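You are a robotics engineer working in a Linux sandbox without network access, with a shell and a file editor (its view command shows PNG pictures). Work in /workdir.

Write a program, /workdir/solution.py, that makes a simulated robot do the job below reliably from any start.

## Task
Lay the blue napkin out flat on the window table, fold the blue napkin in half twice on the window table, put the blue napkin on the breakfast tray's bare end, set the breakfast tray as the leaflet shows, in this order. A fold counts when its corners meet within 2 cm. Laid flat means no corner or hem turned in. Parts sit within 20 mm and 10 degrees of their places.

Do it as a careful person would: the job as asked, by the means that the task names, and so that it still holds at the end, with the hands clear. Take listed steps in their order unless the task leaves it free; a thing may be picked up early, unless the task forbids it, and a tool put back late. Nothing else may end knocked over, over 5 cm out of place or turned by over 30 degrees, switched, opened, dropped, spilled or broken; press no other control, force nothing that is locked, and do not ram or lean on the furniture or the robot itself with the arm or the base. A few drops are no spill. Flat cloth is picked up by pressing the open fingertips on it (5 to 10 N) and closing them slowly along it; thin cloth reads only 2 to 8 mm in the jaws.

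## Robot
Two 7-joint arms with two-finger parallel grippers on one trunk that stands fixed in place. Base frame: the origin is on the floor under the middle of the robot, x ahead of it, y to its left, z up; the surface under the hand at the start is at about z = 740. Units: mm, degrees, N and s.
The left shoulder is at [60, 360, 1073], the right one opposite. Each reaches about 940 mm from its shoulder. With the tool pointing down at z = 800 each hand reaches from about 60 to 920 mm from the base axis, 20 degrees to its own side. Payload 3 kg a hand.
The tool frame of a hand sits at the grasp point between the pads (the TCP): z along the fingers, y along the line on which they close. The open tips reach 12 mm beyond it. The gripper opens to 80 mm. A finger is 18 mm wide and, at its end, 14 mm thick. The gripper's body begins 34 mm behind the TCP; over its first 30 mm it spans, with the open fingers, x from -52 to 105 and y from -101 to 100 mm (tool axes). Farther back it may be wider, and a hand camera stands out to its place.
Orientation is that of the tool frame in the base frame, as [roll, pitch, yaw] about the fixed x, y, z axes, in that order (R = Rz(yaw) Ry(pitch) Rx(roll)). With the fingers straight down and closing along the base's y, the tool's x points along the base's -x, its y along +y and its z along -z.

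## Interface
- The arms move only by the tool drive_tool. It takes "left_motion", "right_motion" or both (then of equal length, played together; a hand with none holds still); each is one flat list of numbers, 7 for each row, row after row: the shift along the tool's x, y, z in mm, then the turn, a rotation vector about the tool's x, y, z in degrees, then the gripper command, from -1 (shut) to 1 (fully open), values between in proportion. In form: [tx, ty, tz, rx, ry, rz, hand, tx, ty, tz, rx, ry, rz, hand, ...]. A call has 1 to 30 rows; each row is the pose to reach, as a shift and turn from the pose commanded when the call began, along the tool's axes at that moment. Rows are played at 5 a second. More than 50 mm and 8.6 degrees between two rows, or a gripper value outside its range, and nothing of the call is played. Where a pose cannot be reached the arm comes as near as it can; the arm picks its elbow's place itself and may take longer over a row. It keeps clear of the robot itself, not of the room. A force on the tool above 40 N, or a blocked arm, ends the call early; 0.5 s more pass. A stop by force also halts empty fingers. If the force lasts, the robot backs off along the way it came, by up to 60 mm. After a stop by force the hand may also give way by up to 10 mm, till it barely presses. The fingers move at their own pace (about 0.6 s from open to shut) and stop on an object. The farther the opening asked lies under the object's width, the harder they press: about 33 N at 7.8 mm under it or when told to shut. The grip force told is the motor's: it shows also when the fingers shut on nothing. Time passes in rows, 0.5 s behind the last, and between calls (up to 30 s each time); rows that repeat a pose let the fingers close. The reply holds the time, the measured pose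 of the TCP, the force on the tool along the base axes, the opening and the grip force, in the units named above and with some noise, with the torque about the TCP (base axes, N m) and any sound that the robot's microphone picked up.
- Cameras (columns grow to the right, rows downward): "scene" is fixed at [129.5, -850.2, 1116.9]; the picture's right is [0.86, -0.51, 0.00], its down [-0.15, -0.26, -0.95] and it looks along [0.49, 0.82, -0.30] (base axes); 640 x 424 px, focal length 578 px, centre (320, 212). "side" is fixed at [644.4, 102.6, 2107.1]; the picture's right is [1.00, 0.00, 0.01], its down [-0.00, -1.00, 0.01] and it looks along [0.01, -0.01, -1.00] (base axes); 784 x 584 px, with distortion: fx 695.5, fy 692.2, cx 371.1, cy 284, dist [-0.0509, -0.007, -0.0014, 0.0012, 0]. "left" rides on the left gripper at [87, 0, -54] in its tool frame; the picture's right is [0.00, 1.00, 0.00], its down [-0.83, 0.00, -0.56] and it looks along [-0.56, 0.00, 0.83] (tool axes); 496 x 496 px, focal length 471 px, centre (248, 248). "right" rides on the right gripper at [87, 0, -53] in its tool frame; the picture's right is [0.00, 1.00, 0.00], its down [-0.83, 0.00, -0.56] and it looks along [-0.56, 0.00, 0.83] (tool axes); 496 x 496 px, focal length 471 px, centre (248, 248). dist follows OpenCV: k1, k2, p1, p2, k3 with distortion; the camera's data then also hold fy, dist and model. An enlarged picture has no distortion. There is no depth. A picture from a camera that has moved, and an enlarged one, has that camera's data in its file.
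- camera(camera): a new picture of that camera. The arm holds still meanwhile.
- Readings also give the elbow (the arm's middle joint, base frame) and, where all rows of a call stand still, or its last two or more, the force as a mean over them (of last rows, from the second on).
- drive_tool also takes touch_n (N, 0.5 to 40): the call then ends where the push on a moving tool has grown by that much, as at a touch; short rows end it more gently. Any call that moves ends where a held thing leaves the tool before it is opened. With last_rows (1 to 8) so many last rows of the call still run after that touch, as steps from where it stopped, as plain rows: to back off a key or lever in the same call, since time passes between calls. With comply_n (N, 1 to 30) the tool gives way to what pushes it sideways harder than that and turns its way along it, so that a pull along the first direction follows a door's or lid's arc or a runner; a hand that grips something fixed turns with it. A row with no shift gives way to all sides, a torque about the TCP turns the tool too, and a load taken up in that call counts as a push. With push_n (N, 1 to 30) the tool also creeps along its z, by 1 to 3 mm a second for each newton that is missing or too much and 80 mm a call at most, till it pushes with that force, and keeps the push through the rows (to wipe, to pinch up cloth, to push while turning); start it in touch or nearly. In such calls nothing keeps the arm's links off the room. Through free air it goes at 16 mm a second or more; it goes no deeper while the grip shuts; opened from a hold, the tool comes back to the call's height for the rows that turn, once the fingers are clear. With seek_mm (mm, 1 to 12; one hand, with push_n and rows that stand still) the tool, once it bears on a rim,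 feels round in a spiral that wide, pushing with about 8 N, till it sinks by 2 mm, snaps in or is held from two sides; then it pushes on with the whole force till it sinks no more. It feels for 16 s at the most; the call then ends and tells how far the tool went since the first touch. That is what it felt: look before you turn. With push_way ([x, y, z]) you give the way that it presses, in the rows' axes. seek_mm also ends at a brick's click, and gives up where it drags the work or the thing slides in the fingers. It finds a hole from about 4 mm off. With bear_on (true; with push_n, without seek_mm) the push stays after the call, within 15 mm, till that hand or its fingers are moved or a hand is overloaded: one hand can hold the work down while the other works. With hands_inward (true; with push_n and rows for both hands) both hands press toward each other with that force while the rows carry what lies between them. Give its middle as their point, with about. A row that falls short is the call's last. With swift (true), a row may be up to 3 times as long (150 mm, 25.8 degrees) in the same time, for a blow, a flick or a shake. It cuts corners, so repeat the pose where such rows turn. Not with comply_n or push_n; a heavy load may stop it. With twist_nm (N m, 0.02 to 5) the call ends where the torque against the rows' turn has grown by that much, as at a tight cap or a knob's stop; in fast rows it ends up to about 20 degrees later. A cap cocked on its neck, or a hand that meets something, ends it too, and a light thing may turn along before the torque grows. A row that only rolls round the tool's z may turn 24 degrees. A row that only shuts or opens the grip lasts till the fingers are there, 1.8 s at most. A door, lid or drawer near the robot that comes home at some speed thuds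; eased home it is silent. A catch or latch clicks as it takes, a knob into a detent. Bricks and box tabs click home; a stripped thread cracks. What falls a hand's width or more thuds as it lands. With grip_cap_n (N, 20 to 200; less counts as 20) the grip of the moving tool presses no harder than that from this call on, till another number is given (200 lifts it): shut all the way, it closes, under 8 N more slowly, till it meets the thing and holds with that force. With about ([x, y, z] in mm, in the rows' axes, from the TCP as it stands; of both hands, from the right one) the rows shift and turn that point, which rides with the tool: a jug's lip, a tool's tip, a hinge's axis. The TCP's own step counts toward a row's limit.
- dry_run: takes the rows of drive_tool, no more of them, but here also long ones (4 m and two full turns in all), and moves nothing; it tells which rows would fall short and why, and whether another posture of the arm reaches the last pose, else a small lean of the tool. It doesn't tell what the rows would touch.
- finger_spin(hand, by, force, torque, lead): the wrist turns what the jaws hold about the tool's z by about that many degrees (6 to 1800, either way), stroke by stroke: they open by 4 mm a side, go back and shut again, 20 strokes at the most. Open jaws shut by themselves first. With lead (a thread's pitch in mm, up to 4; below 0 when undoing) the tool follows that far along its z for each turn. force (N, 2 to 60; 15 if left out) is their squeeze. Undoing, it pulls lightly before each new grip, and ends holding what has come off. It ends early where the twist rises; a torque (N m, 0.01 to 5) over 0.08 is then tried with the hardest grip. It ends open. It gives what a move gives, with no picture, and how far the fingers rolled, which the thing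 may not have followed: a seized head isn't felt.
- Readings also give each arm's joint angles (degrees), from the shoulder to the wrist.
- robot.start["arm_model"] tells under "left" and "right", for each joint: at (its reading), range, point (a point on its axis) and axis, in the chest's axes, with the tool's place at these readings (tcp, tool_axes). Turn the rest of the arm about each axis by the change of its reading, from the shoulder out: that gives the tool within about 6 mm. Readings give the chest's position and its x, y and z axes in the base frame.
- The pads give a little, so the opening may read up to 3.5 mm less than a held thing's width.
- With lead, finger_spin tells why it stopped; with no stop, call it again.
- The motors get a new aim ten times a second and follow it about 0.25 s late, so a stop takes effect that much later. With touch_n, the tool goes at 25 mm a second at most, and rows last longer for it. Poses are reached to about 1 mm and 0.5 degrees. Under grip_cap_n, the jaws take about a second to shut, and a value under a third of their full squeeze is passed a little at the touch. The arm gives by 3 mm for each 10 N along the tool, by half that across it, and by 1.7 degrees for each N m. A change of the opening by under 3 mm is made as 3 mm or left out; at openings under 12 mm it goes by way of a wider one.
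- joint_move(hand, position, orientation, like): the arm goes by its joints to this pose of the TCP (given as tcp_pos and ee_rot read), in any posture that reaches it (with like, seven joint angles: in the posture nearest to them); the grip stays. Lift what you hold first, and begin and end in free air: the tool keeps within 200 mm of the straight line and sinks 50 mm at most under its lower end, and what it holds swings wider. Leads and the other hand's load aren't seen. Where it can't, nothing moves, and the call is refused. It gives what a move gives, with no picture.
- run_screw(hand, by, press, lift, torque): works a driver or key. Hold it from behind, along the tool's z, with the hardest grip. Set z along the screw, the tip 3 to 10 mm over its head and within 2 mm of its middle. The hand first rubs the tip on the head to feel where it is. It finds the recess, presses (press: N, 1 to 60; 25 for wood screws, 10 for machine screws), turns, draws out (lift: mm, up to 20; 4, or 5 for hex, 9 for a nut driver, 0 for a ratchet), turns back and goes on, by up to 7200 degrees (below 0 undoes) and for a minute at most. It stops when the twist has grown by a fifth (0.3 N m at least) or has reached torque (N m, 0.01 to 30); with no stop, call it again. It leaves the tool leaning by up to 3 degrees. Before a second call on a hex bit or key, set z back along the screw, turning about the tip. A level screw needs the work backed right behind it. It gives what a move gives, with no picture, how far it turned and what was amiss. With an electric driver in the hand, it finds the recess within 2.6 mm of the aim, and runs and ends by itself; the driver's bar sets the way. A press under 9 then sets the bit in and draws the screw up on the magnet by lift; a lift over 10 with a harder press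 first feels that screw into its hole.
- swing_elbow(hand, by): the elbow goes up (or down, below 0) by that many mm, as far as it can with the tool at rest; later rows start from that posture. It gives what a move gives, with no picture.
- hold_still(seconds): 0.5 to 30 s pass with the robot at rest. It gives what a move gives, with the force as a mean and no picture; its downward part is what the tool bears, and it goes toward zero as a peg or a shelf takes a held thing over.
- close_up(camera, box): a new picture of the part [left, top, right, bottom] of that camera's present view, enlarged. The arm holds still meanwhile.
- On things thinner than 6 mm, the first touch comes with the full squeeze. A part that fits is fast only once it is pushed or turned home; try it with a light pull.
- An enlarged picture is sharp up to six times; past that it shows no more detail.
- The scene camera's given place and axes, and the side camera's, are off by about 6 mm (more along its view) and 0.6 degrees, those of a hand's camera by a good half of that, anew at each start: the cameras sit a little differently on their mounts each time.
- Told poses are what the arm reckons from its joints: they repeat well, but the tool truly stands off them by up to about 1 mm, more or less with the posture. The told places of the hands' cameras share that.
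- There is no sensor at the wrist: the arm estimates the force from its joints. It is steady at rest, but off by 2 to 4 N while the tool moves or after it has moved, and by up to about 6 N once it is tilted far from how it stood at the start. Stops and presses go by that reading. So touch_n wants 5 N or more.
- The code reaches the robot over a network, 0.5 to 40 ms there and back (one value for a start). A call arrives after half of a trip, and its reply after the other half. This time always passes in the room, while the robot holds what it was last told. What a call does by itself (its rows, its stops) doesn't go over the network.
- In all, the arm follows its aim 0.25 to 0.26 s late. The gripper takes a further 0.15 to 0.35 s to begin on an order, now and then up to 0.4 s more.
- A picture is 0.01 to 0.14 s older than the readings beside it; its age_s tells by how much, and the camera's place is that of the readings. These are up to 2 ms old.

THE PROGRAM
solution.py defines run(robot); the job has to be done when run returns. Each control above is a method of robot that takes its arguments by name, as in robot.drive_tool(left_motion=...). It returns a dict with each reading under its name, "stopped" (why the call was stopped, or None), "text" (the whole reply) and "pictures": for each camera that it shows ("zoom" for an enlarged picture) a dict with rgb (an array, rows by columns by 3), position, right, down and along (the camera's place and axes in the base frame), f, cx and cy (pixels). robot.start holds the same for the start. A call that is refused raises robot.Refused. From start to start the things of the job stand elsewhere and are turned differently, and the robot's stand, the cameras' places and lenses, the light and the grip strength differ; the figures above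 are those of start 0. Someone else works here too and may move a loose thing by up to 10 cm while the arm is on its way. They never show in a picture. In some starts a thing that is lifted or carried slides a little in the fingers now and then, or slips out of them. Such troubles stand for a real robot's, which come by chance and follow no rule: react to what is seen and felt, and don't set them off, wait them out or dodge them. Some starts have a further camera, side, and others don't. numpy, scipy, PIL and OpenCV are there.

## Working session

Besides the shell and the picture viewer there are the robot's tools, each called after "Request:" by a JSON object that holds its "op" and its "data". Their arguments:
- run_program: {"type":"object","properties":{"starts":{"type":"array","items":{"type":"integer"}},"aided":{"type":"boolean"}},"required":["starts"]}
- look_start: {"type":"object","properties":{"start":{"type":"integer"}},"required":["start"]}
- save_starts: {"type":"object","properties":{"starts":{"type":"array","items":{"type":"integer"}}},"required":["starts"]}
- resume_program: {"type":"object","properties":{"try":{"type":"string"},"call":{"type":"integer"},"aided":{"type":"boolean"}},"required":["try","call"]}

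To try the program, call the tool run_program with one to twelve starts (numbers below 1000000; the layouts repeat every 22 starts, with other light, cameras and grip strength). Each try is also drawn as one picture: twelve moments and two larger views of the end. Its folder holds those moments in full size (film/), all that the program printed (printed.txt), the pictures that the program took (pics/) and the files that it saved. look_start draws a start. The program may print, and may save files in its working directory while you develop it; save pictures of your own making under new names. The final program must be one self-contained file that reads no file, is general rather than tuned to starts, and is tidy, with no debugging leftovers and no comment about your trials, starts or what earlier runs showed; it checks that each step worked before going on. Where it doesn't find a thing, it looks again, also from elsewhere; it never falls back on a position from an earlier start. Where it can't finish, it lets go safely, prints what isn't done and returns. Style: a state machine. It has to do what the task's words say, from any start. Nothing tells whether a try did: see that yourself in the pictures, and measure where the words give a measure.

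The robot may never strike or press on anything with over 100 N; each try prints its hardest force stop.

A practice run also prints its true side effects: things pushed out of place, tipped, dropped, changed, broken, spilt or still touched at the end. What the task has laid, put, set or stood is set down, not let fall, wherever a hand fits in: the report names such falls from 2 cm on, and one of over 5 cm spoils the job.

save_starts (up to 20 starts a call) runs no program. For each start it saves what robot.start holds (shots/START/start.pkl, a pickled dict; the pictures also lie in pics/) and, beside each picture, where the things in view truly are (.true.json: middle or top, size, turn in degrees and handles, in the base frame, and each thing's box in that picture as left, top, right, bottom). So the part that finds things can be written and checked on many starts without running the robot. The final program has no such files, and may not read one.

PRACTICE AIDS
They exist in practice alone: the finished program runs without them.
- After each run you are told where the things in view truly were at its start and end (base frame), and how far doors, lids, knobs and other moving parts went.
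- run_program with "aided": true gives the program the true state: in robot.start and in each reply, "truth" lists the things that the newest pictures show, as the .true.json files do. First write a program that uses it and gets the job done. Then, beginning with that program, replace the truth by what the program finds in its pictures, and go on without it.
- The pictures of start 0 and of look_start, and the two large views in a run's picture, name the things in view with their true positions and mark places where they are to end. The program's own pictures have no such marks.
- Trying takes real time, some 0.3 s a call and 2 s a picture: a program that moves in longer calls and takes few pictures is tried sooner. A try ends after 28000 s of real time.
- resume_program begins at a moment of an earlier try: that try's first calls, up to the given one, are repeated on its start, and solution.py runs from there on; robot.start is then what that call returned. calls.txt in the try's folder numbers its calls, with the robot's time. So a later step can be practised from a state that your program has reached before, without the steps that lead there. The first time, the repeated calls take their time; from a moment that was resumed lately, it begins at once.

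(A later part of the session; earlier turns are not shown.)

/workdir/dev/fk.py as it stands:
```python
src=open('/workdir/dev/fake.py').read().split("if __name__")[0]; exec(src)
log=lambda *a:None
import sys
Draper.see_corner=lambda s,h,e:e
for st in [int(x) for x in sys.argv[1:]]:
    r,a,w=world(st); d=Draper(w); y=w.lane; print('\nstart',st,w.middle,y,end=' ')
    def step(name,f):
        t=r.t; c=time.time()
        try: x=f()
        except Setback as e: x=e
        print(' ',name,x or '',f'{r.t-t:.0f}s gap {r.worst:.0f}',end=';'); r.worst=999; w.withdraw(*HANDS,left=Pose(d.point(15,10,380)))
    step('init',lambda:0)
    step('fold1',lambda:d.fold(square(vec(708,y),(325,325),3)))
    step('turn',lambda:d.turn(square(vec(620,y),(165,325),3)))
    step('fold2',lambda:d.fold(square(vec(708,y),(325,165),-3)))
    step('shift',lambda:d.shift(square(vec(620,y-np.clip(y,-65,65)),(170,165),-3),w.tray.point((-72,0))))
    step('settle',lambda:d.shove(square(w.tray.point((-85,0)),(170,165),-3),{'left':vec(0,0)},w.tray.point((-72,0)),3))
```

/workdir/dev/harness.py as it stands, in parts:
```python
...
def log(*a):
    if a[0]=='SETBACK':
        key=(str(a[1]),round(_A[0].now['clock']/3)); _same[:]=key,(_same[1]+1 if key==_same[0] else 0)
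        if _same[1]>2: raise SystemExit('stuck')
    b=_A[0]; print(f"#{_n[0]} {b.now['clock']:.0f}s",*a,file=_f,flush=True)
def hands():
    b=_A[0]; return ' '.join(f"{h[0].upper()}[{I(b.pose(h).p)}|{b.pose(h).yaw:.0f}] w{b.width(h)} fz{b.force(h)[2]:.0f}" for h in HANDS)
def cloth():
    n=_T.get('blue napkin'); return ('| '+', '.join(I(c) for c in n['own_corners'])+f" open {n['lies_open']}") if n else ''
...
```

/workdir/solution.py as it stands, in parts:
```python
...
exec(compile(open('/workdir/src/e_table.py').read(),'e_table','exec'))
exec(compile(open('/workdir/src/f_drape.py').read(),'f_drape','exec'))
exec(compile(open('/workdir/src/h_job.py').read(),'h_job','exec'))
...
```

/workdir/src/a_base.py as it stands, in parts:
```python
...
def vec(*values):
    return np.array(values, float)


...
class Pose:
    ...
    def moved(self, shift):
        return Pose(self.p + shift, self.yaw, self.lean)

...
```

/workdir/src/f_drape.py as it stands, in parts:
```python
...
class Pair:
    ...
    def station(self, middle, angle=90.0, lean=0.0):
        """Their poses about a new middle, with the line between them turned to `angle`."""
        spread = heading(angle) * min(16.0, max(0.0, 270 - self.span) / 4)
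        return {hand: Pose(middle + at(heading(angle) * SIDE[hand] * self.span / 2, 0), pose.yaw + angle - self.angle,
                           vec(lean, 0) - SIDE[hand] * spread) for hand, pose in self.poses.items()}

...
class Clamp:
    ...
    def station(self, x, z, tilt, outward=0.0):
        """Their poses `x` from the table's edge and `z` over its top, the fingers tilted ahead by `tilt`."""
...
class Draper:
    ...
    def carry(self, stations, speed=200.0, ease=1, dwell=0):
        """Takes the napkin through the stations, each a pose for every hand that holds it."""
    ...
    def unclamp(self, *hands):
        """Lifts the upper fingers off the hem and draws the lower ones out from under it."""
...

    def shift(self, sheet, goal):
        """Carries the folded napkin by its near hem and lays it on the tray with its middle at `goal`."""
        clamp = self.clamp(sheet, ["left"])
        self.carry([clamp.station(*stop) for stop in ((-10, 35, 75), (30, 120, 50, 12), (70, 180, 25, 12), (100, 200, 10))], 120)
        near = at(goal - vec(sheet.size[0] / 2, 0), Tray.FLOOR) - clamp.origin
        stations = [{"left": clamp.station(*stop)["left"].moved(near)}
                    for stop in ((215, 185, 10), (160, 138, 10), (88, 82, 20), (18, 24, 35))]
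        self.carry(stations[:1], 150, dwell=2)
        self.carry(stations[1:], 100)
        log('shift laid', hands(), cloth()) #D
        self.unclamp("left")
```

```bash
cd /workdir && cat src/h_job.py dev/harness.py dev/e11.py dev/expc.py dev/sum.py dev/lg.sh dev/mk.py
```

```text
# ---------------------------------------------------------------- the job

class Job:
    """A state machine: each state is a method that acts, checks the result and gives the next state.
    After a setback it goes on with `self.recovery`."""

    MOST_VISITS = 60

    def __init__(self, robot):
        self.arms = Arms(robot)
        self.place = Workplace(self.arms)
        self.draper = Draper(self.place)
        self.refusal = robot.Refused
        self.visits = Counter()
        self.recovery = self.survey
        self.outline = self.sheet = self.tip = None
        self.turned = False
        self.folds = self.stalls = self.slides = self.strokes = self.tries = self.best_area = 0

    def run(self, state):
        while state:
            name = state.__name__
            self.visits[name] += 1
            if self.visits[name] > self.MOST_VISITS:
                return self.give_up()
            if dev_stop(self, name): return #D
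            try:
                state = state()
            except (Setback, self.refusal) as trouble:
                log('SETBACK', trouble, hands()) #D
                print(f"{name}: {trouble}")
                state = self.recovery

    def survey(self):
        arms, place = self.arms, self.place
        arms.move({hand: [place.lookout(hand)] for hand in HANDS})
        for hand in HANDS:
            arms.calibrate(hand)
        place.see_edge(place.see_tray())
        place.withdraw(*HANDS)
        for hand in HANDS:
            arms.calibrate(hand)
        place.see_edge(place.see_tray())
        place.see_crockery("right", *place.board_area(), [BOWL, CUP, EGG, POT, LID])
        log('survey edge', place.edge, 'mid', round(place.middle), 'lane', round(place.lane)) #D
        self.recovery = self.release_napkin
        return self.inspect_napkin

    # ------------------------------------------------------------ napkin

    def inspect_napkin(self):
        self.outline = self.draper.overview()
        return self.judge_napkin

    def inspect_tray(self):
        self.outline = self.draper.tray_view()
        return self.judge_napkin

    def judge_napkin(self):
        sheet = self.sheet = Sheet(self.outline)
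        log('TRAY' if self.place.tray.covers(sheet.centre) else f'LOOK {self.folds}', sheet_text(sheet), cloth()) #D
        if self.folds == 2 and sheet.is_square():
            if self.place.tray.covers(sheet.centre):
                return self.settle_napkin
            return self.move_napkin if self.turned else self.turn_square
        if self.folds == 1 and sheet.is_strip():
            return self.fold_again if sheet.size[0] > sheet.size[1] else self.turn_strip
        self.folds = 0
        if self.outline.points[:, 0].min() < self.place.edge and self.slides < 2:
            return self.slide_napkin
        if sheet.is_flat():
            return self.fold_once
        if sheet.size.min() < CLOTH - 15:
            return self.take_hem
        near, far = sheet.cuts[[0, 3]].max(), sheet.cuts[[1, 2]].max()
        if far > 11:
            self.tip = sheet.corners[3 if sheet.cuts[1] > sheet.cuts[2] else 0]
            return self.take_corner
        return self.smooth_corner if 11 < near < 60 and self.strokes < 2 else self.take_hem

    def slide_napkin(self):
        self.slides += 1
        far = [hem for hem in self.outline.hems() if hem.inward[0] < -0.8 and hem.length > 225]
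        if not far:
            return self.take_hem
        self.draper.slide(far[0])
        return self.inspect_napkin

    def smooth_corner(self):
        self.strokes += 1
        self.draper.smooth(self.sheet, max((0, 3), key=lambda index: self.sheet.cuts[index]))
        return self.inspect_napkin

    def take_hem(self):
        """Lifting the napkin by a hem frees what is turned in on the opposite side."""
        area = len(self.outline.points)
        self.stalls = 0 if area > 1.02 * self.best_area else self.stalls + 1
        self.best_area = max(area, self.best_area)
        hems = [hem for hem in self.outline.hems()
                if hem.length > 200 and abs(hem.inward[0]) > 0.77 and min(hem.left[0], hem.right[0]) > self.place.edge]
        hems.sort(key=lambda hem: -hem.length + 12 * hem.inward[0])
        log('hems', [(round(h.length), round(azimuth(h.inward))) for h in hems], 'stalls', self.stalls) #D
        if self.stalls < 2 and area > 0.55 * CLOTH ** 2:
            for hem in hems[::-1] if self.stalls else hems:
                if self.draper.take_hem(self.outline, hem):
                    return self.lay_toward if hem.inward[0] > 0 else self.lay_away
        return self.take_corner

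    def take_corner(self):
        """Takes the tip that is known to be a corner, or else the likeliest tips in turn."""
        spots = self.outline.tips() + [Spot(self.outline.points.mean(0) + vec(0, 30), vec(0, -1))]
        if self.tip is None:
            first = (self.visits["take_corner"] - 1) % min(3, len(spots))
            spots = spots[first:] + spots[:first]
        else:
            spots.sort(key=lambda spot: norm(spot.point - self.tip) > 45)
        self.tries = self.stalls = self.best_area = 0
        if not self.draper.pinch_rim("left", spots):
            raise Setback("the pinch has missed the napkin")
        return self.draw_out

    def draw_out(self):
        """A napkin that hangs from a corner is long, and the opposite corner trails. If that lies
        doubled, the napkin is drawn again with a twist."""
        from_corner = self.tip is not None
        self.draper.draw_out((0, 65, -55)[self.tries])
        self.outline = self.draper.watch()
        self.tip, length = self.draper.trailing_tip(self.outline)
        spots = self.draper.side_spots(self.outline, self.tip)
        doubled = self.outline.wedge(self.tip, 100)[0] < 70
        spread = bool(spots) and norm(spots[0].point - self.tip) > 140 and not doubled
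        log('drawn span', round(length), 'wedge', round(self.outline.wedge(self.tip, 100)[0]), 'side', round(norm(spots[0].point - self.tip)) if spots else 0, hands(), cloth()) #D
        self.tries += 1
        if length < (322 if from_corner and (doubled or self.tries > 1) else 352):
            return self.release_napkin
        if not spread and self.tries < 3:
            return self.draw_out
        self.tries = 0
        return self.take_side if spread or (length > 352 and not doubled) else self.release_napkin

    def take_side(self):
        spot = self.draper.pinch_rim("right", self.draper.side_spots(self.outline, self.tip), turn=45)
        if spot is None:
            self.outline = self.draper.watch()
            return self.again(self.take_side)
        log('side', round(norm(spot.point - self.tip)), I(spot.point)) #D
        self.tries, self.tip = 0, None
        self.draper.open_up()
        return self.take_neighbour

    def take_neighbour(self):
        if self.draper.pinch_rim("right", self.draper.neighbour_spots(self.draper.watch()), turn=50):
            return self.lay_toward
        return self.again(self.take_neighbour)

    def again(self, state):
        self.tries += 1
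        return state if self.tries < 3 else self.release_napkin

    def lay_toward(self):
        self.slides = self.strokes = 0
        self.draper.lay_toward()
        return self.inspect_napkin

    def lay_away(self):
        self.slides = self.strokes = 0
        self.draper.lay_away()
        return self.inspect_napkin

    def release_napkin(self):
        self.draper.put_down()
        return self.inspect_napkin

    def fold_once(self):
        self.draper.fold(self.sheet)
        self.folds = 1
        return self.inspect_napkin

    def turn_strip(self):
        self.draper.turn(self.sheet)
        return self.inspect_napkin

    def fold_again(self):
        self.draper.fold(self.sheet)
        self.folds, self.turned = 2, False
        return self.inspect_napkin

    def turn_square(self):
        self.draper.turn_round(self.sheet)
        self.turned = True
        return self.inspect_napkin

    def bare_end(self):
        return self.place.tray.point((-72, 0))

    def move_napkin(self):
        self.draper.shift(self.sheet, self.bare_end())
        return self.inspect_tray

    def settle_napkin(self):
        angle = azimuth(self.place.tray.along) - azimuth(self.sheet.along)
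        if norm(self.sheet.centre - self.bare_end()) < 9 and abs(angle) < 5:
            return None
        self.draper.shove(self.sheet, {"left": vec(0, 0)}, self.bare_end(), angle)
        return self.inspect_tray


def run(robot):
    job = Job(robot)
    job.run(job.survey)
import os,pickle,time
_f=open('log.txt','a'); _A=[None]; _n=[0]; _T={}
START=int(os.getcwd().split('start')[-1]) if 'start' in os.getcwd() else 0
I=lambda v:' '.join(str(int(round(x))) for x in np.ravel(v))
TN={'bowl':'coffee bowl','egg cup':'egg cup','egg':'boiled egg','butter pot':'butter pot','lid':'butter pot lid'}
def show(t):
    if t is None: return 'none'
    s=f"{t.shape.name}[{I(t.place)} t{norm(t.tilt):.0f} s{t.score:.2f}"; tr=_T.get(TN.get(t.shape.name))
    if tr: s+=f" err {' '.join(f'{x:.1f}' for x in t.at_height(t.shape.height/2)-tr['centre'])} T{tr['tilt']}"
    return s+']'
_same=[None,0]
def log(*a):
    if a[0]=='SETBACK':
        key=(str(a[1]),round(_A[0].now['clock']/3)); _same[:]=key,(_same[1]+1 if key==_same[0] else 0)
        if _same[1]>2: raise SystemExit('stuck')
    b=_A[0]; print(f"#{_n[0]} {b.now['clock']:.0f}s",*a,file=_f,flush=True)
def hands():
    b=_A[0]; return ' '.join(f"{h[0].upper()}[{I(b.pose(h).p)}|{b.pose(h).yaw:.0f}] w{b.width(h)} fz{b.force(h)[2]:.0f}" for h in HANDS)
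def cloth():
    n=_T.get('blue napkin'); return ('| '+', '.join(I(c) for c in n['own_corners'])+f" open {n['lies_open']}") if n else ''
def true_corners(): return np.array(_T['blue napkin']['own_corners'],float)
def save(name,rgb): cv2.imwrite(f'{name}{_n[0]:03d}.png',np.ascontiguousarray(rgb[...,::-1]))
_fixed={}
def zoom(P,half,c='scene'):
    b=_A[0]
    if c not in _fixed: _fixed[c]=(b.robot.start.get('pictures') or {}).get(c) or b.call('camera',camera=c)['pictures'][c]
    k=View(_fixed[c]); u=k.pixels(P); r=half*k.scale(np.array(P,float)); W,H=k.size
    try: b.call('close_up',camera=c,box=[int(v) for v in[max(0,u[0]-r),max(0,u[1]-r),min(W,u[0]+r),min(H,u[1]+r)]])
    except b.robot.Refused: pass
_call=Arms.call; _init=Arms.__init__
def init(s,robot):
    _init(s,robot); _A[0]=s
    for t in robot.start.get('truth') or []: _T[t['name']]=t
def call(s,control,**a):
    r=_call(s,control,**a); _n[0]+=1
    for t in r.get('truth') or []: _T[t['name']]=t
    if r.get('stopped') and 'as much as was asked' not in r['stopped']: log('  STOP',r['stopped'],hands())
    if control=='drive_tool':
        extra=[l for l in r['text'].split('\n') if not l.startswith(('clock','left_','right_','chest','left joints','right joints','stopped','stops so far'))]
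        if extra: log('  NOTE',extra)
    for k,p in (r.get('pictures') or {}).items():
        pickle.dump(dict(pic=p,truth=list(_T.values()),cam=a.get('camera'),mount=dict(s.mount_error),now={k:v for k,v in s.now.items() if k not in('pictures','truth','arm_model','text')}),open(f'p{_n[0]:03d}_{k}.pkl','wb'))
    return r
Arms.call=call; Arms.__init__=init
def keep(o,v):
    im=o.sample(v.rgb); im[~o.seen]//=3; im[o.mask&~ndimage.binary_erosion(o.mask)]=(255,0,0); save('o',im)
def gaps():
    if 'blue napkin' not in _T: return ''
    c=true_corners(); return I(sorted(norm(c[i]-c[j]) for i in range(4) for j in range(i)))
def sheet_text(s): return f"size {I(s.size)} span {I(s.span)} sides {I(s.sides)} diag {I(s.diagonals)} cuts {I(s.cuts)} dent {s.dent:.0f} c {I(s.centre)} a{azimuth(s.along):.0f} flat {s.is_flat()} gaps {gaps()}"
LIMIT=260
def dev_stop(job,name):
    return name in('take_hem','take_corner') and job.arms.now['clock']>LIMIT
def restore(robot,rundir):
    """A Job whose survey is taken from an earlier run's pictures."""
    import glob
    job=Job(robot); w=job.place; a=job.arms
    fn=f'/workdir/runs/{rundir}/survey.pkl'
    if not os.path.exists(fn):
        fs=sorted(glob.glob(f'/workdir/runs/{rundir}/p*.pkl')); ds=[pickle.load(open(f,'rb')) for f in fs[:9]]
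        k=[i for i,d in enumerate(ds) if d['cam']=='right'][2]-1
        d=ds[k]; a.mount_error=d['mount']
        def view(d,h):
            ax=Rotation.from_euler('xyz',d['now'][h+'_ee_rot'],degrees=True).as_matrix(); return View(d['pic'],ax@d['mount'][h])
        v=view(d,'left'); w.tray=Tray(v); w.see_edge(v); v=view(ds[k+2],'right')
        th=tell_apart([s.search(v,*w.board_area(),TABLE+6) for s in (BOWL,CUP,EGG,POT,LID)])
        pickle.dump((d['mount'],w.tray.__dict__,w.edge,w.middle,w.far,{s.name:(t.state,t.score) for s,t in th.items()}),open(fn,'wb'))
    a.mount_error,td,w.edge,w.middle,w.far,th=pickle.load(open(fn,'rb'))
    w.tray=Tray.__new__(Tray); w.tray.__dict__.update(td)
    w.things={s:Thing(s,*th[s.name]) for s in (BOWL,CUP,EGG,POT,LID) if s.name in th}
    job.recovery=job.release_napkin
    return job
def variant():
    """Pops the next line of dev/queue.txt."""
    L=open('/workdir/dev/queue.txt').read().strip().split('\n'); open('/workdir/dev/queue.txt','w').write('\n'.join(L[1:]))
    print('variant',L[0]); return eval(L[0])
def rel():
    c=true_corners(); return ' '.join('(%d %d %d)'%tuple(q-at(c.mean(0),741)) for q in c)
def look(d,tag,tray=False):
    o=d.tray_view() if tray else d.overview(); s=Sheet(o); log(tag,sheet_text(s),cloth()); return s
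def sides():
    c=true_corners(); o=np.argsort(c[:,0]); near,far=o[:2],o[2:]
    return near[np.argsort(-c[near,1])], far[np.argsort(-c[far,1])]
RUN=open('/workdir/dev/RUN').read().strip()
def run(robot):
    j=restore(robot,f'{RUN}_start{START}'); d=j.draper; a=j.arms; a.opening['left']=0
    lift,path,pics=variant(); c=Clamp(j.place,['left'],165)
    def note(t):
        print(t,[I(q-a.pose('left').p) for q in true_corners()],gaps())
        if pics: zoom(a.pose('left').p+(-30,0,-50),150)
    d.carry([c.station(*s) for s in lift],150); note('lift')
    off=vec(0,j.bare_end()[1]-c.origin[1],0)
    for i,s in enumerate(path): d.carry([{'left':c.station(*s)['left'].moved(off)}],130,dwell=2*(i==0)); note(s)
    d.unclamp('left'); note('end')
def run(robot):
    a=Arms(robot); w=Workplace(a); H={h:Handler(h,w) for h in HANDS}
    a.move({h:[w.lookout(h)] for h in HANDS})
    for h in HANDS: a.calibrate(h)
    w.see_edge(w.see_tray()); w.withdraw(*HANDS)
    m=[a.calibrate(h) for h in HANDS]; w.see_edge(w.see_tray()); w.see_mats()
    log('survey',np.round(m,2),[I(e) for e in a.mount_error.values()],'edge',w.edge,'mid',round(w.middle),[I(v) for v in w.mats.values()])
    zoom((1077,w.middle+38,860),210)
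    order=[BOWL,CUP,EGG,POT,LID]; relay=vec(590,w.middle+60 if w.middle<0 else w.middle-20 if w.middle<120 else w.middle-40)
    for i,sh in enumerate(order):
      for attempt in range(2):
        try:
            w.see_crockery('right',*w.board_area(),order[i:])
            if sh not in w.things: raise Setback('not found')
            goal=sh.standing(relay+vec(25,0)*(sh is BOWL),TABLE); hold=H['right'].pick(sh,goal)
            H['right'].put(hold,goal); w.withdraw('right')
            sup=w.things[SEATS[sh][0]] if sh in SEATS else None
            goal=Handler.seat(sh,sup) if sup else sh.standing(w.tray.point(w.mats[sh]),Tray.FLOOR)
            H['left'].put(H['left'].pick(sh,goal),goal,sup); w.withdraw('left'); w.see_tray()
            v=a.look('left',w.mat_area()); log('RESULT',*[show(s.fit(v,w.things[s].state)) for s in [sh]])
            break
        except Setback as e:
            log('SETBACK',e,hands()); zoom(a.pose('right').p,200); w.withdraw(*HANDS)
import sys,glob,re
run=sys.argv[1]; only=[int(a) for a in sys.argv[2:]]
for d in sorted(glob.glob(f'/workdir/runs/{run}_start*'),key=lambda d:int(d.split('start')[1])):
    S=int(d.split('start')[1]); out=[]
    if only and S not in only: continue
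    for l in open(d+'/log.txt'):
        m=re.match(r'#(\d+) (\d+)s (.*)',l.strip())
        if not m: continue
        n,t,r=m.groups(); op=re.search(r'open ([\d.]+)',r); op=op.group(1).lstrip('0') if op else ''
        if r.startswith(('LOOK','TRAY')):
            k=r[5] if r[0]=='L' else 'T'; g=re.search(r'gaps ([\d ]*)',r).group(1).split() or ['?']; sz=re.search(r'size (\d+) (\d+) span (\d+) (\d+).*cuts ([-\d ]+) dent',r).groups()
            big=min(int(sz[0]),int(sz[1]))>300
            out.append(f"|#{n} {t}s "+((f"L{op}"+('['+sz[4].replace(' ',',')+']' if big else '')) if k=='0' else 'F'+k+'g'+','.join(g[:2] if k=='1' else g[-1:])+f'({sz[0]}x{sz[1]}/{sz[2]}x{sz[3]})')+('FLAT' if 'flat True' in r else ''))
        elif r.startswith('stroked'): out.append('stroke')
        elif r.startswith('drawn'): out.append('d'+'/'.join(r.split()[2:7:2]))
        elif r.startswith('side'): out.append('side'+r.split()[1])
        elif r.startswith('opened'): out.append('open'+op)
        elif r.startswith('hems'): out.append(r[4:].split('stalls')[0].replace(' ','').replace('),(',' ').strip('[()]'))
        elif r.startswith('taut'): out.append('taut'+r.split()[1])
        elif r.startswith('laid'): out.append(r.split()[1]+op)
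        elif r.startswith('slid '): out.append('slid'+op)
        elif r.startswith('pinched') and re.search(r' w0\.[0-5] ',r): out.append('miss')
        elif r.startswith('SETBACK'): out.append('SB:'+re.sub(r' L\[.*','',r[8:]).replace("the napkin",'').replace('place on','').replace("'s rim can be pinched",'pl')[:34])
        elif r.startswith('STOP'): out.append('STOP:'+r[20:70])
        elif r.startswith(('FOLD','TRAY')): out.append(r.split()[0]+'g'+re.search(r'gaps ([\d ]+)',r).group(1).strip().replace(' ',','))
        elif r.startswith('NOTE'): out.append('note')
        elif r.startswith('no far'): out.append('nofar')
    print(S,re.sub(' +',' ',' '.join(out)))
#!/bin/bash
# lg.sh RUNDIR [from-line] : compact log
tail -n +${2:-1} /workdir/runs/$1/log.txt | sed -E 's/ sides [0-9 ]+diag [0-9 ]+/ /; s/ flat (True|False)//; s/ open [0-9.]+$//' | cut -c1-${W:-200} | head -${N:-45}
import sys
parts=sys.argv[1].split(',')
s=''.join(f"exec(compile(open('/workdir/src/{p}.py').read(),'{p}','exec'))\n" for p in parts)
s+="".join(f"exec(compile(open('/workdir/dev/{p}.py').read(),'{p}','exec'))\n" for p in ['harness']+sys.argv[2:])
open('/workdir/solution.py','w').write(s)
```

```bash
cd /workdir && python - <<'EOF'
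s=open('src/f_drape.py').read()
i=s.index('    def shift(self, sheet, goal):')
s=s[:i]+'''    def shift(self, sheet, goal):
        """Carries the folded napkin by its near hem to the tray and draws it over the table's edge and
        the tray's rim, so that all layers trail, till its middle is at `goal`."""
        clamp = self.clamp(sheet, ["left"])
        self.carry([clamp.station(*stop) for stop in ((-10, 35, 75), (20, 120, 50, 12), (15, 190, 22, 12), (-50, 195, 0))], 150)
        end, aside = goal - clamp.origin[:2]
        stations = [{"left": clamp.station(*stop)["left"].moved(vec(0, aside, 0))}
                    for stop in ((-55, 90, 0), (-10, 75, 0), (50, 70, -10), (130, 55, -18), (end + 68, 33, -22))]
        self.carry(stations[:1], 130, dwell=2)
        self.carry(stations[1:], 130)
        log('shift laid', hands(), cloth()) #D
        self.unclamp("left")
'''
open('src/f_drape.py','w').write(s)
EOF
cat dev/e8.py; cat dev/RUN; cat runs/044*/printed.txt | head -20; python dev/mk.py a_base,b_arms,c_cloth,d_parts,e_table,f_drape,h_job; cat solution.py; grep -n "give_up" src/*.py
```

```text
def run(robot):
    j=restore(robot,f'{RUN}_start{START}'); d=j.draper
    log('edge',j.place.edge); j.folds=variant(); j.run(j.inspect_napkin)
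RUN=open('/workdir/dev/RUN').read().strip()
def dev_stop(job,name): return name in('take_hem','take_corner')
024
variant (((-10,35,75),(20,120,50,12),(15,190,22,12),(-50,195,0)),((-55,90,0),(-10,75,0),(50,70,-10),(130,55,-18),(216,33,-22)),1)
lift ['-7 -58 -165', '-33 -45 -166', '-24 -55 -169', '-15 -60 -169'] 9 10 14 18 24 29
(-55, 90, 0) ['5 -59 -166', '-25 -49 -167', '-13 -59 -169', '-4 -64 -169'] 10 11 16 18 26 32
(-10, 75, 0) ['-6 -69 -163', '-29 -55 -165', '-15 -64 -168', '-12 -69 -167'] 6 7 11 17 22 27
(50, 70, -10) ['-60 -73 -137', '-80 -68 -136', '-68 -73 -140', '-66 -75 -140'] 2 8 9 14 16 22
(130, 55, -18) ['-125 -81 -54', '-132 -79 -52', '-132 -81 -53', '-131 -84 -53'] 2 3 5 7 7 8
(216, 33, -22) ['-143 -77 -24', '-149 -74 -21', '-149 -77 -22', '-148 -80 -23'] 3 3 6 6 6 7
end ['-184 -77 -107', '-190 -74 -104', '-190 -77 -105', '-189 -80 -106'] 3 3 6 6 6 7
exec(compile(open('/workdir/src/a_base.py').read(),'a_base','exec'))
exec(compile(open('/workdir/src/b_arms.py').read(),'b_arms','exec'))
exec(compile(open('/workdir/src/c_cloth.py').read(),'c_cloth','exec'))
exec(compile(open('/workdir/src/d_parts.py').read(),'d_parts','exec'))
exec(compile(open('/workdir/src/e_table.py').read(),'e_table','exec'))
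exec(compile(open('/workdir/src/f_drape.py').read(),'f_drape','exec'))
exec(compile(open('/workdir/src/h_job.py').read(),'h_job','exec'))
exec(compile(open('/workdir/dev/harness.py').read(),'harness','exec'))
src/h_job.py:27:                return self.give_up()
```

```bash
cd /workdir && python - <<'EOF'
s=open('src/h_job.py').read()
s=s.replace('''    def survey(self):''','''    def give_up(self):
        return None

    def survey(self):''')
open('src/h_job.py','w').write(s)
EOF
python dev/fk.py 0 3 2>&1 | tail -12
```

```text
start 0 100.0 117.5   init  0s gap 9000000000;  fold1  42s gap 17;  turn  13s gap 9;  fold2  42s gap 16;  shift  34s gap 45;  settle  8s gap 37;
start 3 50.0 57.5   init  0s gap 9000000000;  fold1  42s gap 30;  turn  13s gap 15;  fold2  42s gap 51;  shift  34s gap 45;  settle  8s gap 37;
```

Request:
{"op": "run_program", "data": {"starts": [0,1,2,3,4,5,6,7,8,9,10,11], "aided": true}}

```text
start 0: the program ran to its end; ended at 348 s after 172 calls; force stops 0; side effects: none; picture: runs/045_start0/film.png
truly, at the start (base frame, mm): blue napkin middle [757.0, 113.0, 761.0], its own corners [[747.0, 140.0, 741.0], [803.0, 209.0, 749.0], [728.0, 68.0, 749.0], [687.0, 24.0, 741.0]], 17% lying open; window table top [925.0, 100.0, 740.0], turned -90.0 degrees; breakfast tray's bare end top [673.0, 425.0, 747.0], turned -90.0 degrees; coffee bowl middle [762.0, -184.0, 782.0], turned -92.0 degrees; egg cup middle [777.0, -312.0, 773.0], turned -56.0 degrees; butter pot middle [586.0, -90.0, 760.0], turned 93.0 degrees; boiled egg middle [709.0, -278.0, 780.0], turned -92.0 degrees; butter pot lid middle [637.0, -249.0, 767.0], turned 59.0 degrees; crockery board middle [706.0, -217.0, 751.0], turned -92.0 degrees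; breakfast tray middle [745.0, 425.0, 750.0], turned -90.0 degrees
truly, at the end (base frame, mm): blue napkin middle [677.0, 428.0, 750.0], its own corners [[598.0, 346.0, 748.0], [590.0, 358.0, 749.0], [591.0, 355.0, 748.0], [597.0, 344.0, 749.0]], 26% lying open; window table top [925.0, 100.0, 740.0], turned -90.0 degrees; breakfast tray's bare end top [673.0, 426.0, 747.0], turned -90.0 degrees; coffee bowl middle [762.0, -184.0, 782.0], turned -92.0 degrees; egg cup middle [777.0, -312.0, 773.0], turned -56.0 degrees; butter pot middle [586.0, -90.0, 760.0], turned 93.0 degrees; boiled egg middle [709.0, -278.0, 780.0], turned -92.0 degrees; butter pot lid middle [637.0, -249.0, 767.0], turned 59.0 degrees; breakfast tray middle [745.0, 426.0, 750.0], turned -90.0 degrees; crockery board middle [706.0, -217.0, 751.0], turned -92.0 degrees
fold_again: a hand has not come down on the napkin
fold_again: a hand has not come down on the napkin

start 1: the program ran to its end; ended at 264 s after 140 calls; force stops 0; side effects: none; picture: runs/045_start1/film.png
truly, at the start (base frame, mm): blue napkin middle [705.0, 59.0, 760.0], its own corners [[712.0, 94.0, 741.0], [781.0, 141.0, 746.0], [658.0, 7.0, 751.0], [604.0, 1.0, 752.0]], 21% lying open; window table top [925.0, 50.0, 740.0], turned -90.0 degrees; breakfast tray's bare end top [673.0, 375.0, 747.0], turned -90.0 degrees; coffee bowl middle [765.0, -225.0, 782.0], turned -90.0 degrees; egg cup middle [561.0, -219.0, 761.0], turned 165.0 degrees; butter pot middle [663.0, -400.0, 760.0], turned -74.0 degrees; boiled egg middle [715.0, -320.0, 780.0], turned -90.0 degrees; butter pot lid middle [632.0, -305.0, 767.0], turned -90.0 degrees; breakfast tray middle [745.0, 375.0, 750.0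], turned -90.0 degrees; crockery board middle [710.0, -260.0, 751.0], turned -90.0 degrees
truly, at the end (base frame, mm): blue napkin middle [702.0, 82.0, 744.0], its own corners [[594.0, 151.0, 744.0], [874.0, 187.0, 741.0], [867.0, -75.0, 741.0], [533.0, -60.0, 744.0]], 82% lying open; window table top [925.0, 50.0, 740.0], turned -90.0 degrees; breakfast tray's bare end top [673.0, 375.0, 747.0], turned -90.0 degrees; coffee bowl middle [765.0, -225.0, 782.0], turned -90.0 degrees; egg cup middle [561.0, -219.0, 761.0], turned 165.0 degrees; butter pot middle [663.0, -400.0, 760.0], turned -74.0 degrees; boiled egg middle [715.0, -320.0, 780.0], turned -90.0 degrees; butter pot lid middle [632.0, -305.0, 767.0], turned -90.0 degrees; crockery board middle [710.0, -260.0, 751.0], turned -90.0 degrees
take_neighbour: no place on the napkin's rim can be pinched

start 2: the program ran to its end; ended at 346 s after 169 calls; force stops 0; side effects: none; picture: runs/045_start2/film.png
truly, at the start (base frame, mm): blue napkin middle [734.0, -50.0, 761.0], its own corners [[727.0, -28.0, 741.0], [821.0, 9.0, 746.0], [679.0, -101.0, 744.0], [627.0, -83.0, 742.0]], 20% lying open; window table top [925.0, -50.0, 740.0], turned -90.0 degrees; breakfast tray's bare end top [673.0, 275.0, 747.0], turned -90.0 degrees; coffee bowl middle [765.0, -325.0, 782.0], turned -90.0 degrees; egg cup middle [823.0, -480.0, 767.0], turned -172.0 degrees; butter pot middle [653.0, -498.0, 760.0], turned 151.0 degrees; boiled egg middle [715.0, -420.0, 780.0], turned -90.0 degrees; butter pot lid middle [632.0, -405.0, 767.0], turned -90.0 degrees; breakfast tray middle [745.0, 275.0, 750.0], turned -90.0 degrees; crockery board middle [710.0, -360.0, 751.0], turned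 -90.0 degrees
truly, at the end (base frame, mm): blue napkin middle [671.0, 271.0, 749.0], its own corners [[592.0, 189.0, 748.0], [589.0, 197.0, 750.0], [587.0, 193.0, 749.0], [588.0, 189.0, 749.0]], 26% lying open; window table top [925.0, -50.0, 740.0], turned -90.0 degrees; breakfast tray's bare end top [673.0, 275.0, 747.0], turned -90.0 degrees; coffee bowl middle [765.0, -325.0, 782.0], turned -90.0 degrees; egg cup middle [823.0, -480.0, 767.0], turned -172.0 degrees; butter pot middle [653.0, -498.0, 760.0], turned 151.0 degrees; boiled egg middle [715.0, -420.0, 780.0], turned -90.0 degrees; butter pot lid middle [632.0, -405.0, 767.0], turned -90.0 degrees; breakfast tray middle [745.0, 275.0, 750.0], turned -90.0 degrees; crockery board middle [710.0, -360.0, 751.0], turned -90.0 degrees

start 3: the program ran to its end; ended at 378 s after 192 calls; force stops 0; side effects: none; picture: runs/045_start3/film.png
truly, at the start (base frame, mm): blue napkin middle [755.0, 51.0, 759.0], its own corners [[747.0, 77.0, 741.0], [790.0, 158.0, 750.0], [720.0, -1.0, 754.0], [667.0, -19.0, 744.0]], 21% lying open; window table top [925.0, 50.0, 740.0], turned -90.0 degrees; breakfast tray's bare end top [673.0, 375.0, 747.0], turned -90.0 degrees; coffee bowl middle [765.0, -225.0, 782.0], turned -90.0 degrees; egg cup middle [709.0, -388.0, 761.0], turned -170.0 degrees; butter pot middle [791.0, -401.0, 760.0], turned 121.0 degrees; boiled egg middle [715.0, -320.0, 780.0], turned -90.0 degrees; butter pot lid middle [624.0, -277.0, 767.0], turned 116.0 degrees; breakfast tray middle [745.0, 375.0, 750.0], turned -90.0 degrees
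truly, at the end (base frame, mm): blue napkin middle [704.0, 56.0, 741.0], its own corners [[544.0, -114.0, 747.0], [862.0, -107.0, 741.0], [863.0, 222.0, 755.0], [534.0, 213.0, 742.0]], 96% lying open; window table top [925.0, 50.0, 740.0], turned -90.0 degrees; breakfast tray's bare end top [673.0, 375.0, 747.0], turned -90.0 degrees; coffee bowl middle [765.0, -225.0, 782.0], turned -90.0 degrees; egg cup middle [709.0, -388.0, 761.0], turned -170.0 degrees; butter pot middle [791.0, -401.0, 760.0], turned 121.0 degrees; boiled egg middle [715.0, -320.0, 780.0], turned -90.0 degrees; butter pot lid middle [624.0, -277.0, 767.0], turned 116.0 degrees; crockery board middle [710.0, -260.0, 751.0], turned -90.0 degrees

start 4: the program ran to its end; ended at 264 s after 175 calls; force stops 0; side effects: none; picture: runs/045_start4/film.png
truly, at the start (base frame, mm): blue napkin middle [776.0, 142.0, 758.0], its own corners [[773.0, 172.0, 741.0], [819.0, 248.0, 751.0], [734.0, 66.0, 741.0], [690.0, 76.0, 746.0]], 20% lying open; window table top [925.0, 150.0, 740.0], turned -90.0 degrees; breakfast tray's bare end top [673.0, 475.0, 747.0], turned -90.0 degrees; coffee bowl middle [778.0, -135.0, 782.0], turned -87.0 degrees; egg cup middle [732.0, -297.0, 761.0], turned 7.0 degrees; butter pot middle [588.0, -52.0, 760.0], turned -170.0 degrees; boiled egg middle [734.0, -233.0, 780.0], turned -87.0 degrees; butter pot lid middle [677.0, -149.0, 767.0], turned 56.0 degrees; crockery board middle [725.0, -173.0, 751.0], turned -87.0 degrees; breakfast tray middle [745.0, 475.0, 750.0], turned -90.0 degrees
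truly, at the end (base frame, mm): blue napkin middle [826.0, 250.0, 749.0], its own corners [[725.0, 228.0, 745.0], [740.0, 132.0, 741.0], [805.0, 285.0, 745.0], [844.0, 185.0, 742.0]], 27% lying open; window table top [925.0, 150.0, 740.0], turned -90.0 degrees; breakfast tray's bare end top [673.0, 475.0, 747.0], turned -90.0 degrees; coffee bowl middle [778.0, -135.0, 782.0], turned -87.0 degrees; egg cup middle [732.0, -297.0, 761.0], turned 7.0 degrees; butter pot middle [588.0, -52.0, 760.0], turned -170.0 degrees; boiled egg middle [734.0, -233.0, 780.0], turned -87.0 degrees; butter pot lid middle [677.0, -149.0, 767.0], turned 56.0 degrees
take_corner: the pinch has missed the napkin
take_corner: the pinch has missed the napkin
take_corner: the pinch has missed the napkin
take_corner: the pinch has missed the napkin
take_corner: the pinch has missed the napkin
take_corner: the pinch has missed the napkin
take_corner: the pinch has missed the napkin
take_corner: the pinch has missed the napkin
take_corner: the pinch has missed the napkin
take_corner: the pinch has missed the napkin
take_corner: the pinch has missed the napkin
take_corner: the pinch has missed the napkin
take_corner: the pinch has missed the napkin
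take_corner: the pinch has missed the napkin
take_corner: the pinch has missed the napkin
take_corner: the pinch has missed the napkin
take_corner: the pinch has missed the napkin
take_corner: the pinch has missed the napkin
take_corner: the pinch has missed the napkin
take_corner: the pinch has missed the napkin
take_corner: the pinch has missed the napkin

start 5: the program ran to its end; ended at 388 s after 186 calls; force stops 0; side effects: none; picture: runs/045_start5/film.png
truly, at the start (base frame, mm): blue napkin middle [730.0, 114.0, 760.0], its own corners [[746.0, 153.0, 741.0], [786.0, 193.0, 747.0], [680.0, 57.0, 741.0], [630.0, 59.0, 747.0]], 20% lying open; window table top [925.0, 100.0, 740.0], turned -90.0 degrees; breakfast tray's bare end top [673.0, 425.0, 747.0], turned -90.0 degrees; coffee bowl middle [765.0, -175.0, 782.0], turned -90.0 degrees; egg cup middle [559.0, -136.0, 761.0], turned 29.0 degrees; butter pot middle [707.0, -360.0, 760.0], turned 13.0 degrees; boiled egg middle [715.0, -270.0, 780.0], turned -90.0 degrees; butter pot lid middle [656.0, -180.0, 767.0], turned 155.0 degrees; breakfast tray middle [745.0, 425.0, 750.0], turned -90.0 degrees; crockery board middle [710.0, -210.0, 751.0], turned -90.0 degrees
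truly, at the end (base frame, mm): blue napkin middle [664.0, 425.0, 749.0], its own corners [[582.0, 342.0, 751.0], [583.0, 349.0, 753.0], [589.0, 348.0, 748.0], [581.0, 344.0, 748.0]], 27% lying open; window table top [925.0, 100.0, 740.0], turned -90.0 degrees; breakfast tray's bare end top [673.0, 425.0, 747.0], turned -90.0 degrees; coffee bowl middle [765.0, -175.0, 782.0], turned -90.0 degrees; egg cup middle [559.0, -136.0, 761.0], turned 29.0 degrees; butter pot middle [707.0, -360.0, 760.0], turned 13.0 degrees; boiled egg middle [715.0, -270.0, 780.0], turned -90.0 degrees; butter pot lid middle [656.0, -180.0, 767.0], turned 155.0 degrees; breakfast tray middle [745.0, 425.0, 750.0], turned -90.0 degrees; crockery board middle [710.0, -210.0, 751.0], turned -90.0 degrees

start 6: the program ran to its end; ended at 305 s after 151 calls; force stops 0; side effects: none; picture: runs/045_start6/film.png
truly, at the start (base frame, mm): blue napkin middle [672.0, 42.0, 758.0], its own corners [[674.0, 65.0, 741.0], [730.0, 140.0, 745.0], [646.0, 11.0, 753.0], [594.0, -47.0, 749.0]], 20% lying open; window table top [925.0, 50.0, 740.0], turned -90.0 degrees; breakfast tray's bare end top [673.0, 375.0, 747.0], turned -90.0 degrees; coffee bowl middle [774.0, -235.0, 782.0], turned -92.0 degrees; egg cup middle [710.0, -396.0, 761.0], turned -57.0 degrees; butter pot middle [799.0, -405.0, 760.0], turned -72.0 degrees; boiled egg middle [721.0, -328.0, 780.0], turned -92.0 degrees; butter pot lid middle [650.0, -239.0, 767.0], turned 141.0 degrees; crockery board middle [718.0, -268.0, 751.0], turned -92.0 degrees; breakfast tray middle [745.0, 375.0, 750.0], turned -90.0 degrees
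truly, at the end (base frame, mm): blue napkin middle [667.0, 375.0, 750.0], its own corners [[585.0, 290.0, 749.0], [586.0, 304.0, 751.0], [597.0, 292.0, 748.0], [586.0, 292.0, 748.0]], 25% lying open; window table top [925.0, 50.0, 740.0], turned -90.0 degrees; breakfast tray's bare end top [673.0, 375.0, 747.0], turned -90.0 degrees; coffee bowl middle [774.0, -235.0, 782.0], turned -92.0 degrees; egg cup middle [710.0, -396.0, 761.0], turned -57.0 degrees; butter pot middle [799.0, -405.0, 760.0], turned -72.0 degrees; boiled egg middle [721.0, -328.0, 780.0], turned -92.0 degrees; butter pot lid middle [650.0, -239.0, 767.0], turned 141.0 degrees; breakfast tray middle [745.0, 375.0, 750.0], turned -90.0 degrees; crockery board middle [718.0, -268.0, 751.0], turned -92.0 degrees

start 7: the program ran to its end; ended at 314 s after 152 calls; force stops 0; side effects: none; picture: runs/045_start7/film.png
truly, at the start (base frame, mm): blue napkin middle [719.0, 51.0, 758.0], its own corners [[718.0, 83.0, 741.0], [783.0, 136.0, 746.0], [671.0, -26.0, 741.0], [620.0, -3.0, 748.0]], 21% lying open; window table top [925.0, 50.0, 740.0], turned -90.0 degrees; breakfast tray's bare end top [673.0, 375.0, 747.0], turned -90.0 degrees; coffee bowl middle [772.0, -230.0, 782.0], turned -83.0 degrees; egg cup middle [847.0, -376.0, 761.0], turned -125.0 degrees; butter pot middle [565.0, -222.0, 766.0], turned 66.0 degrees; boiled egg middle [772.0, -331.0, 779.0], turned -5.0 degrees; butter pot lid middle [631.0, -315.0, 767.0], turned -88.0 degrees; breakfast tray middle [745.0, 375.0, 750.0], turned -90.0 degrees; crockery board middle [707.0, -267.0, 751.0], turned -88.0 degrees
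truly, at the end (base frame, mm): blue napkin middle [667.0, 373.0, 750.0], its own corners [[585.0, 288.0, 750.0], [584.0, 309.0, 751.0], [599.0, 288.0, 748.0], [585.0, 290.0, 748.0]], 25% lying open; window table top [925.0, 50.0, 740.0], turned -90.0 degrees; breakfast tray's bare end top [673.0, 375.0, 747.0], turned -90.0 degrees; coffee bowl middle [772.0, -230.0, 782.0], turned -83.0 degrees; egg cup middle [847.0, -376.0, 761.0], turned -125.0 degrees; butter pot middle [565.0, -222.0, 766.0], turned 66.0 degrees; boiled egg middle [772.0, -331.0, 779.0], turned -5.0 degrees; butter pot lid middle [631.0, -315.0, 767.0], turned -88.0 degrees; breakfast tray middle [745.0, 375.0, 750.0], turned -90.0 degrees; crockery board middle [707.0, -267.0, 751.0], turned -88.0 degrees

start 8: the program ran to its end; ended at 375 s after 181 calls; force stops 0; side effects: none; picture: runs/045_start8/film.png
truly, at the start (base frame, mm): blue napkin middle [716.0, 63.0, 760.0], its own corners [[721.0, 94.0, 741.0], [766.0, 163.0, 752.0], [681.0, -27.0, 741.0], [641.0, -21.0, 741.0]], 20% lying open; window table top [925.0, 50.0, 740.0], turned -90.0 degrees; breakfast tray's bare end top [673.0, 375.0, 747.0], turned -90.0 degrees; coffee bowl middle [765.0, -225.0, 782.0], turned -90.0 degrees; egg cup middle [844.0, -319.0, 768.0], turned -14.0 degrees; butter pot middle [609.0, -215.0, 772.0], turned 31.0 degrees; boiled egg middle [715.0, -320.0, 780.0], turned -90.0 degrees; butter pot lid middle [632.0, -305.0, 767.0], turned -90.0 degrees; crockery board middle [710.0, -260.0, 751.0], turned -90.0 degrees; breakfast tray middle [745.0, 375.0, 750.0], turned -90.0 degrees
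truly, at the end (base frame, mm): blue napkin middle [612.0, 375.0, 752.0], its own corners [[496.0, 304.0, 696.0], [578.0, 305.0, 748.0], [581.0, 333.0, 752.0], [491.0, 456.0, 695.0]], 33% lying open; window table top [925.0, 50.0, 740.0], turned -90.0 degrees; breakfast tray's bare end top [673.0, 375.0, 747.0], turned -90.0 degrees; coffee bowl middle [765.0, -225.0, 782.0], turned -90.0 degrees; egg cup middle [844.0, -319.0, 768.0], turned -14.0 degrees; butter pot middle [609.0, -215.0, 772.0], turned 31.0 degrees; boiled egg middle [715.0, -320.0, 780.0], turned -90.0 degrees; butter pot lid middle [632.0, -305.0, 767.0], turned -90.0 degrees; breakfast tray middle [745.0, 375.0, 750.0], turned -90.0 degrees; crockery board middle [710.0, -260.0, 751.0], turned -90.0 degrees

start 9: the program ran to its end; ended at 329 s after 165 calls; force stops 0; side effects: none; picture: runs/045_start9/film.png
truly, at the start (base frame, mm): blue napkin middle [684.0, 140.0, 760.0], its own corners [[674.0, 174.0, 741.0], [752.0, 217.0, 742.0], [643.0, 74.0, 741.0], [596.0, 64.0, 750.0]], 20% lying open; window table top [925.0, 150.0, 740.0], turned -90.0 degrees; breakfast tray's bare end top [673.0, 475.0, 747.0], turned -90.0 degrees; coffee bowl middle [765.0, -125.0, 782.0], turned -90.0 degrees; egg cup middle [768.0, -319.0, 761.0], turned -17.0 degrees; butter pot middle [624.0, -300.0, 760.0], turned 30.0 degrees; boiled egg middle [715.0, -220.0, 780.0], turned -90.0 degrees; butter pot lid middle [615.0, -132.0, 767.0], turned 123.0 degrees; crockery board middle [710.0, -160.0, 751.0], turned -90.0 degrees; breakfast tray middle [745.0, 475.0, 750.0], turned -90.0 degrees
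truly, at the end (base frame, mm): blue napkin middle [809.0, 163.0, 748.0], its own corners [[837.0, -22.0, 741.0], [786.0, 124.0, 740.0], [853.0, 183.0, 753.0], [654.0, 134.0, 741.0]], 38% lying open; window table top [925.0, 150.0, 740.0], turned -90.0 degrees; breakfast tray's bare end top [673.0, 475.0, 747.0], turned -90.0 degrees; coffee bowl middle [765.0, -125.0, 782.0], turned -90.0 degrees; egg cup middle [768.0, -319.0, 761.0], turned -17.0 degrees; butter pot middle [624.0, -300.0, 760.0], turned 30.0 degrees; boiled egg middle [715.0, -220.0, 780.0], turned -90.0 degrees; butter pot lid middle [615.0, -132.0, 767.0], turned 123.0 degrees; crockery board middle [710.0, -160.0, 751.0], turned -90.0 degrees
fold_again: it found no way there; nothing moved
take_neighbour: no place on the napkin's rim can be pinched

start 10: the program ran to its end; ended at 551 s after 267 calls; force stops 0; side effects: none; picture: runs/045_start10/film.png
truly, at the start (base frame, mm): blue napkin middle [746.0, 95.0, 759.0], its own corners [[741.0, 127.0, 741.0], [785.0, 195.0, 752.0], [724.0, 35.0, 741.0], [676.0, 9.0, 741.0]], 20% lying open; window table top [925.0, 100.0, 740.0], turned -90.0 degrees; breakfast tray's bare end top [673.0, 425.0, 747.0], turned -90.0 degrees; coffee bowl middle [765.0, -175.0, 782.0], turned -90.0 degrees; egg cup middle [766.0, -341.0, 761.0], turned 29.0 degrees; butter pot middle [552.0, -203.0, 760.0], turned 63.0 degrees; boiled egg middle [715.0, -270.0, 780.0], turned -90.0 degrees; butter pot lid middle [632.0, -255.0, 767.0], turned -90.0 degrees; breakfast tray middle [745.0, 425.0, 750.0], turned -90.0 degrees
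truly, at the end (base frame, mm): blue napkin middle [664.0, 426.0, 750.0], its own corners [[584.0, 346.0, 753.0], [585.0, 346.0, 752.0], [589.0, 346.0, 748.0], [585.0, 347.0, 754.0]], 25% lying open; window table top [925.0, 100.0, 740.0], turned -90.0 degrees; breakfast tray's bare end top [673.0, 425.0, 747.0], turned -90.0 degrees; coffee bowl middle [765.0, -175.0, 782.0], turned -90.0 degrees; egg cup middle [766.0, -341.0, 761.0], turned 29.0 degrees; butter pot middle [552.0, -203.0, 760.0], turned 63.0 degrees; boiled egg middle [715.0, -270.0, 780.0], turned -90.0 degrees; butter pot lid middle [632.0, -255.0, 767.0], turned -90.0 degrees; breakfast tray middle [745.0, 425.0, 750.0], turned -90.0 degrees; crockery board middle [710.0, -210.0, 751.0], turned -90.0 degrees
take_neighbour: no place on the napkin's rim can be pinched
lay_toward: the napkin has slipped out

start 11: the program ran to its end; ended at 282 s after 137 calls; force stops 0; side effects: none; picture: runs/045_start11/film.png
truly, at the start (base frame, mm): blue napkin middle [676.0, 100.0, 760.0], its own corners [[670.0, 132.0, 741.0], [707.0, 206.0, 748.0], [666.0, 22.0, 741.0], [593.0, 22.0, 743.0]], 21% lying open; window table top [925.0, 100.0, 740.0], turned -90.0 degrees; breakfast tray's bare end top [673.0, 425.0, 747.0], turned -90.0 degrees; coffee bowl middle [765.0, -175.0, 782.0], turned -90.0 degrees; egg cup middle [685.0, -358.0, 761.0], turned -110.0 degrees; butter pot middle [545.0, -193.0, 760.0], turned -151.0 degrees; boiled egg middle [715.0, -270.0, 780.0], turned -90.0 degrees; butter pot lid middle [642.0, -263.0, 767.0], turned -139.0 degrees; crockery board middle [710.0, -210.0, 751.0], turned -90.0 degrees
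truly, at the end (base frame, mm): blue napkin middle [789.0, 120.0, 745.0], its own corners [[747.0, 17.0, 742.0], [837.0, 131.0, 742.0], [628.0, 248.0, 741.0], [726.0, -71.0, 741.0]], 55% lying open; window table top [925.0, 100.0, 740.0], turned -90.0 degrees; breakfast tray's bare end top [673.0, 425.0, 747.0], turned -90.0 degrees; coffee bowl middle [765.0, -175.0, 782.0], turned -90.0 degrees; egg cup middle [685.0, -358.0, 761.0], turned -110.0 degrees; butter pot middle [545.0, -193.0, 760.0], turned -151.0 degrees; boiled egg middle [715.0, -270.0, 780.0], turned -90.0 degrees; butter pot lid middle [642.0, -263.0, 767.0], turned -139.0 degrees; crockery board middle [710.0, -210.0, 751.0], turned -90.0 degrees
take_neighbour: no place on the napkin's rim can be pinched
take_neighbour: no place on the napkin's rim can be pinched
```

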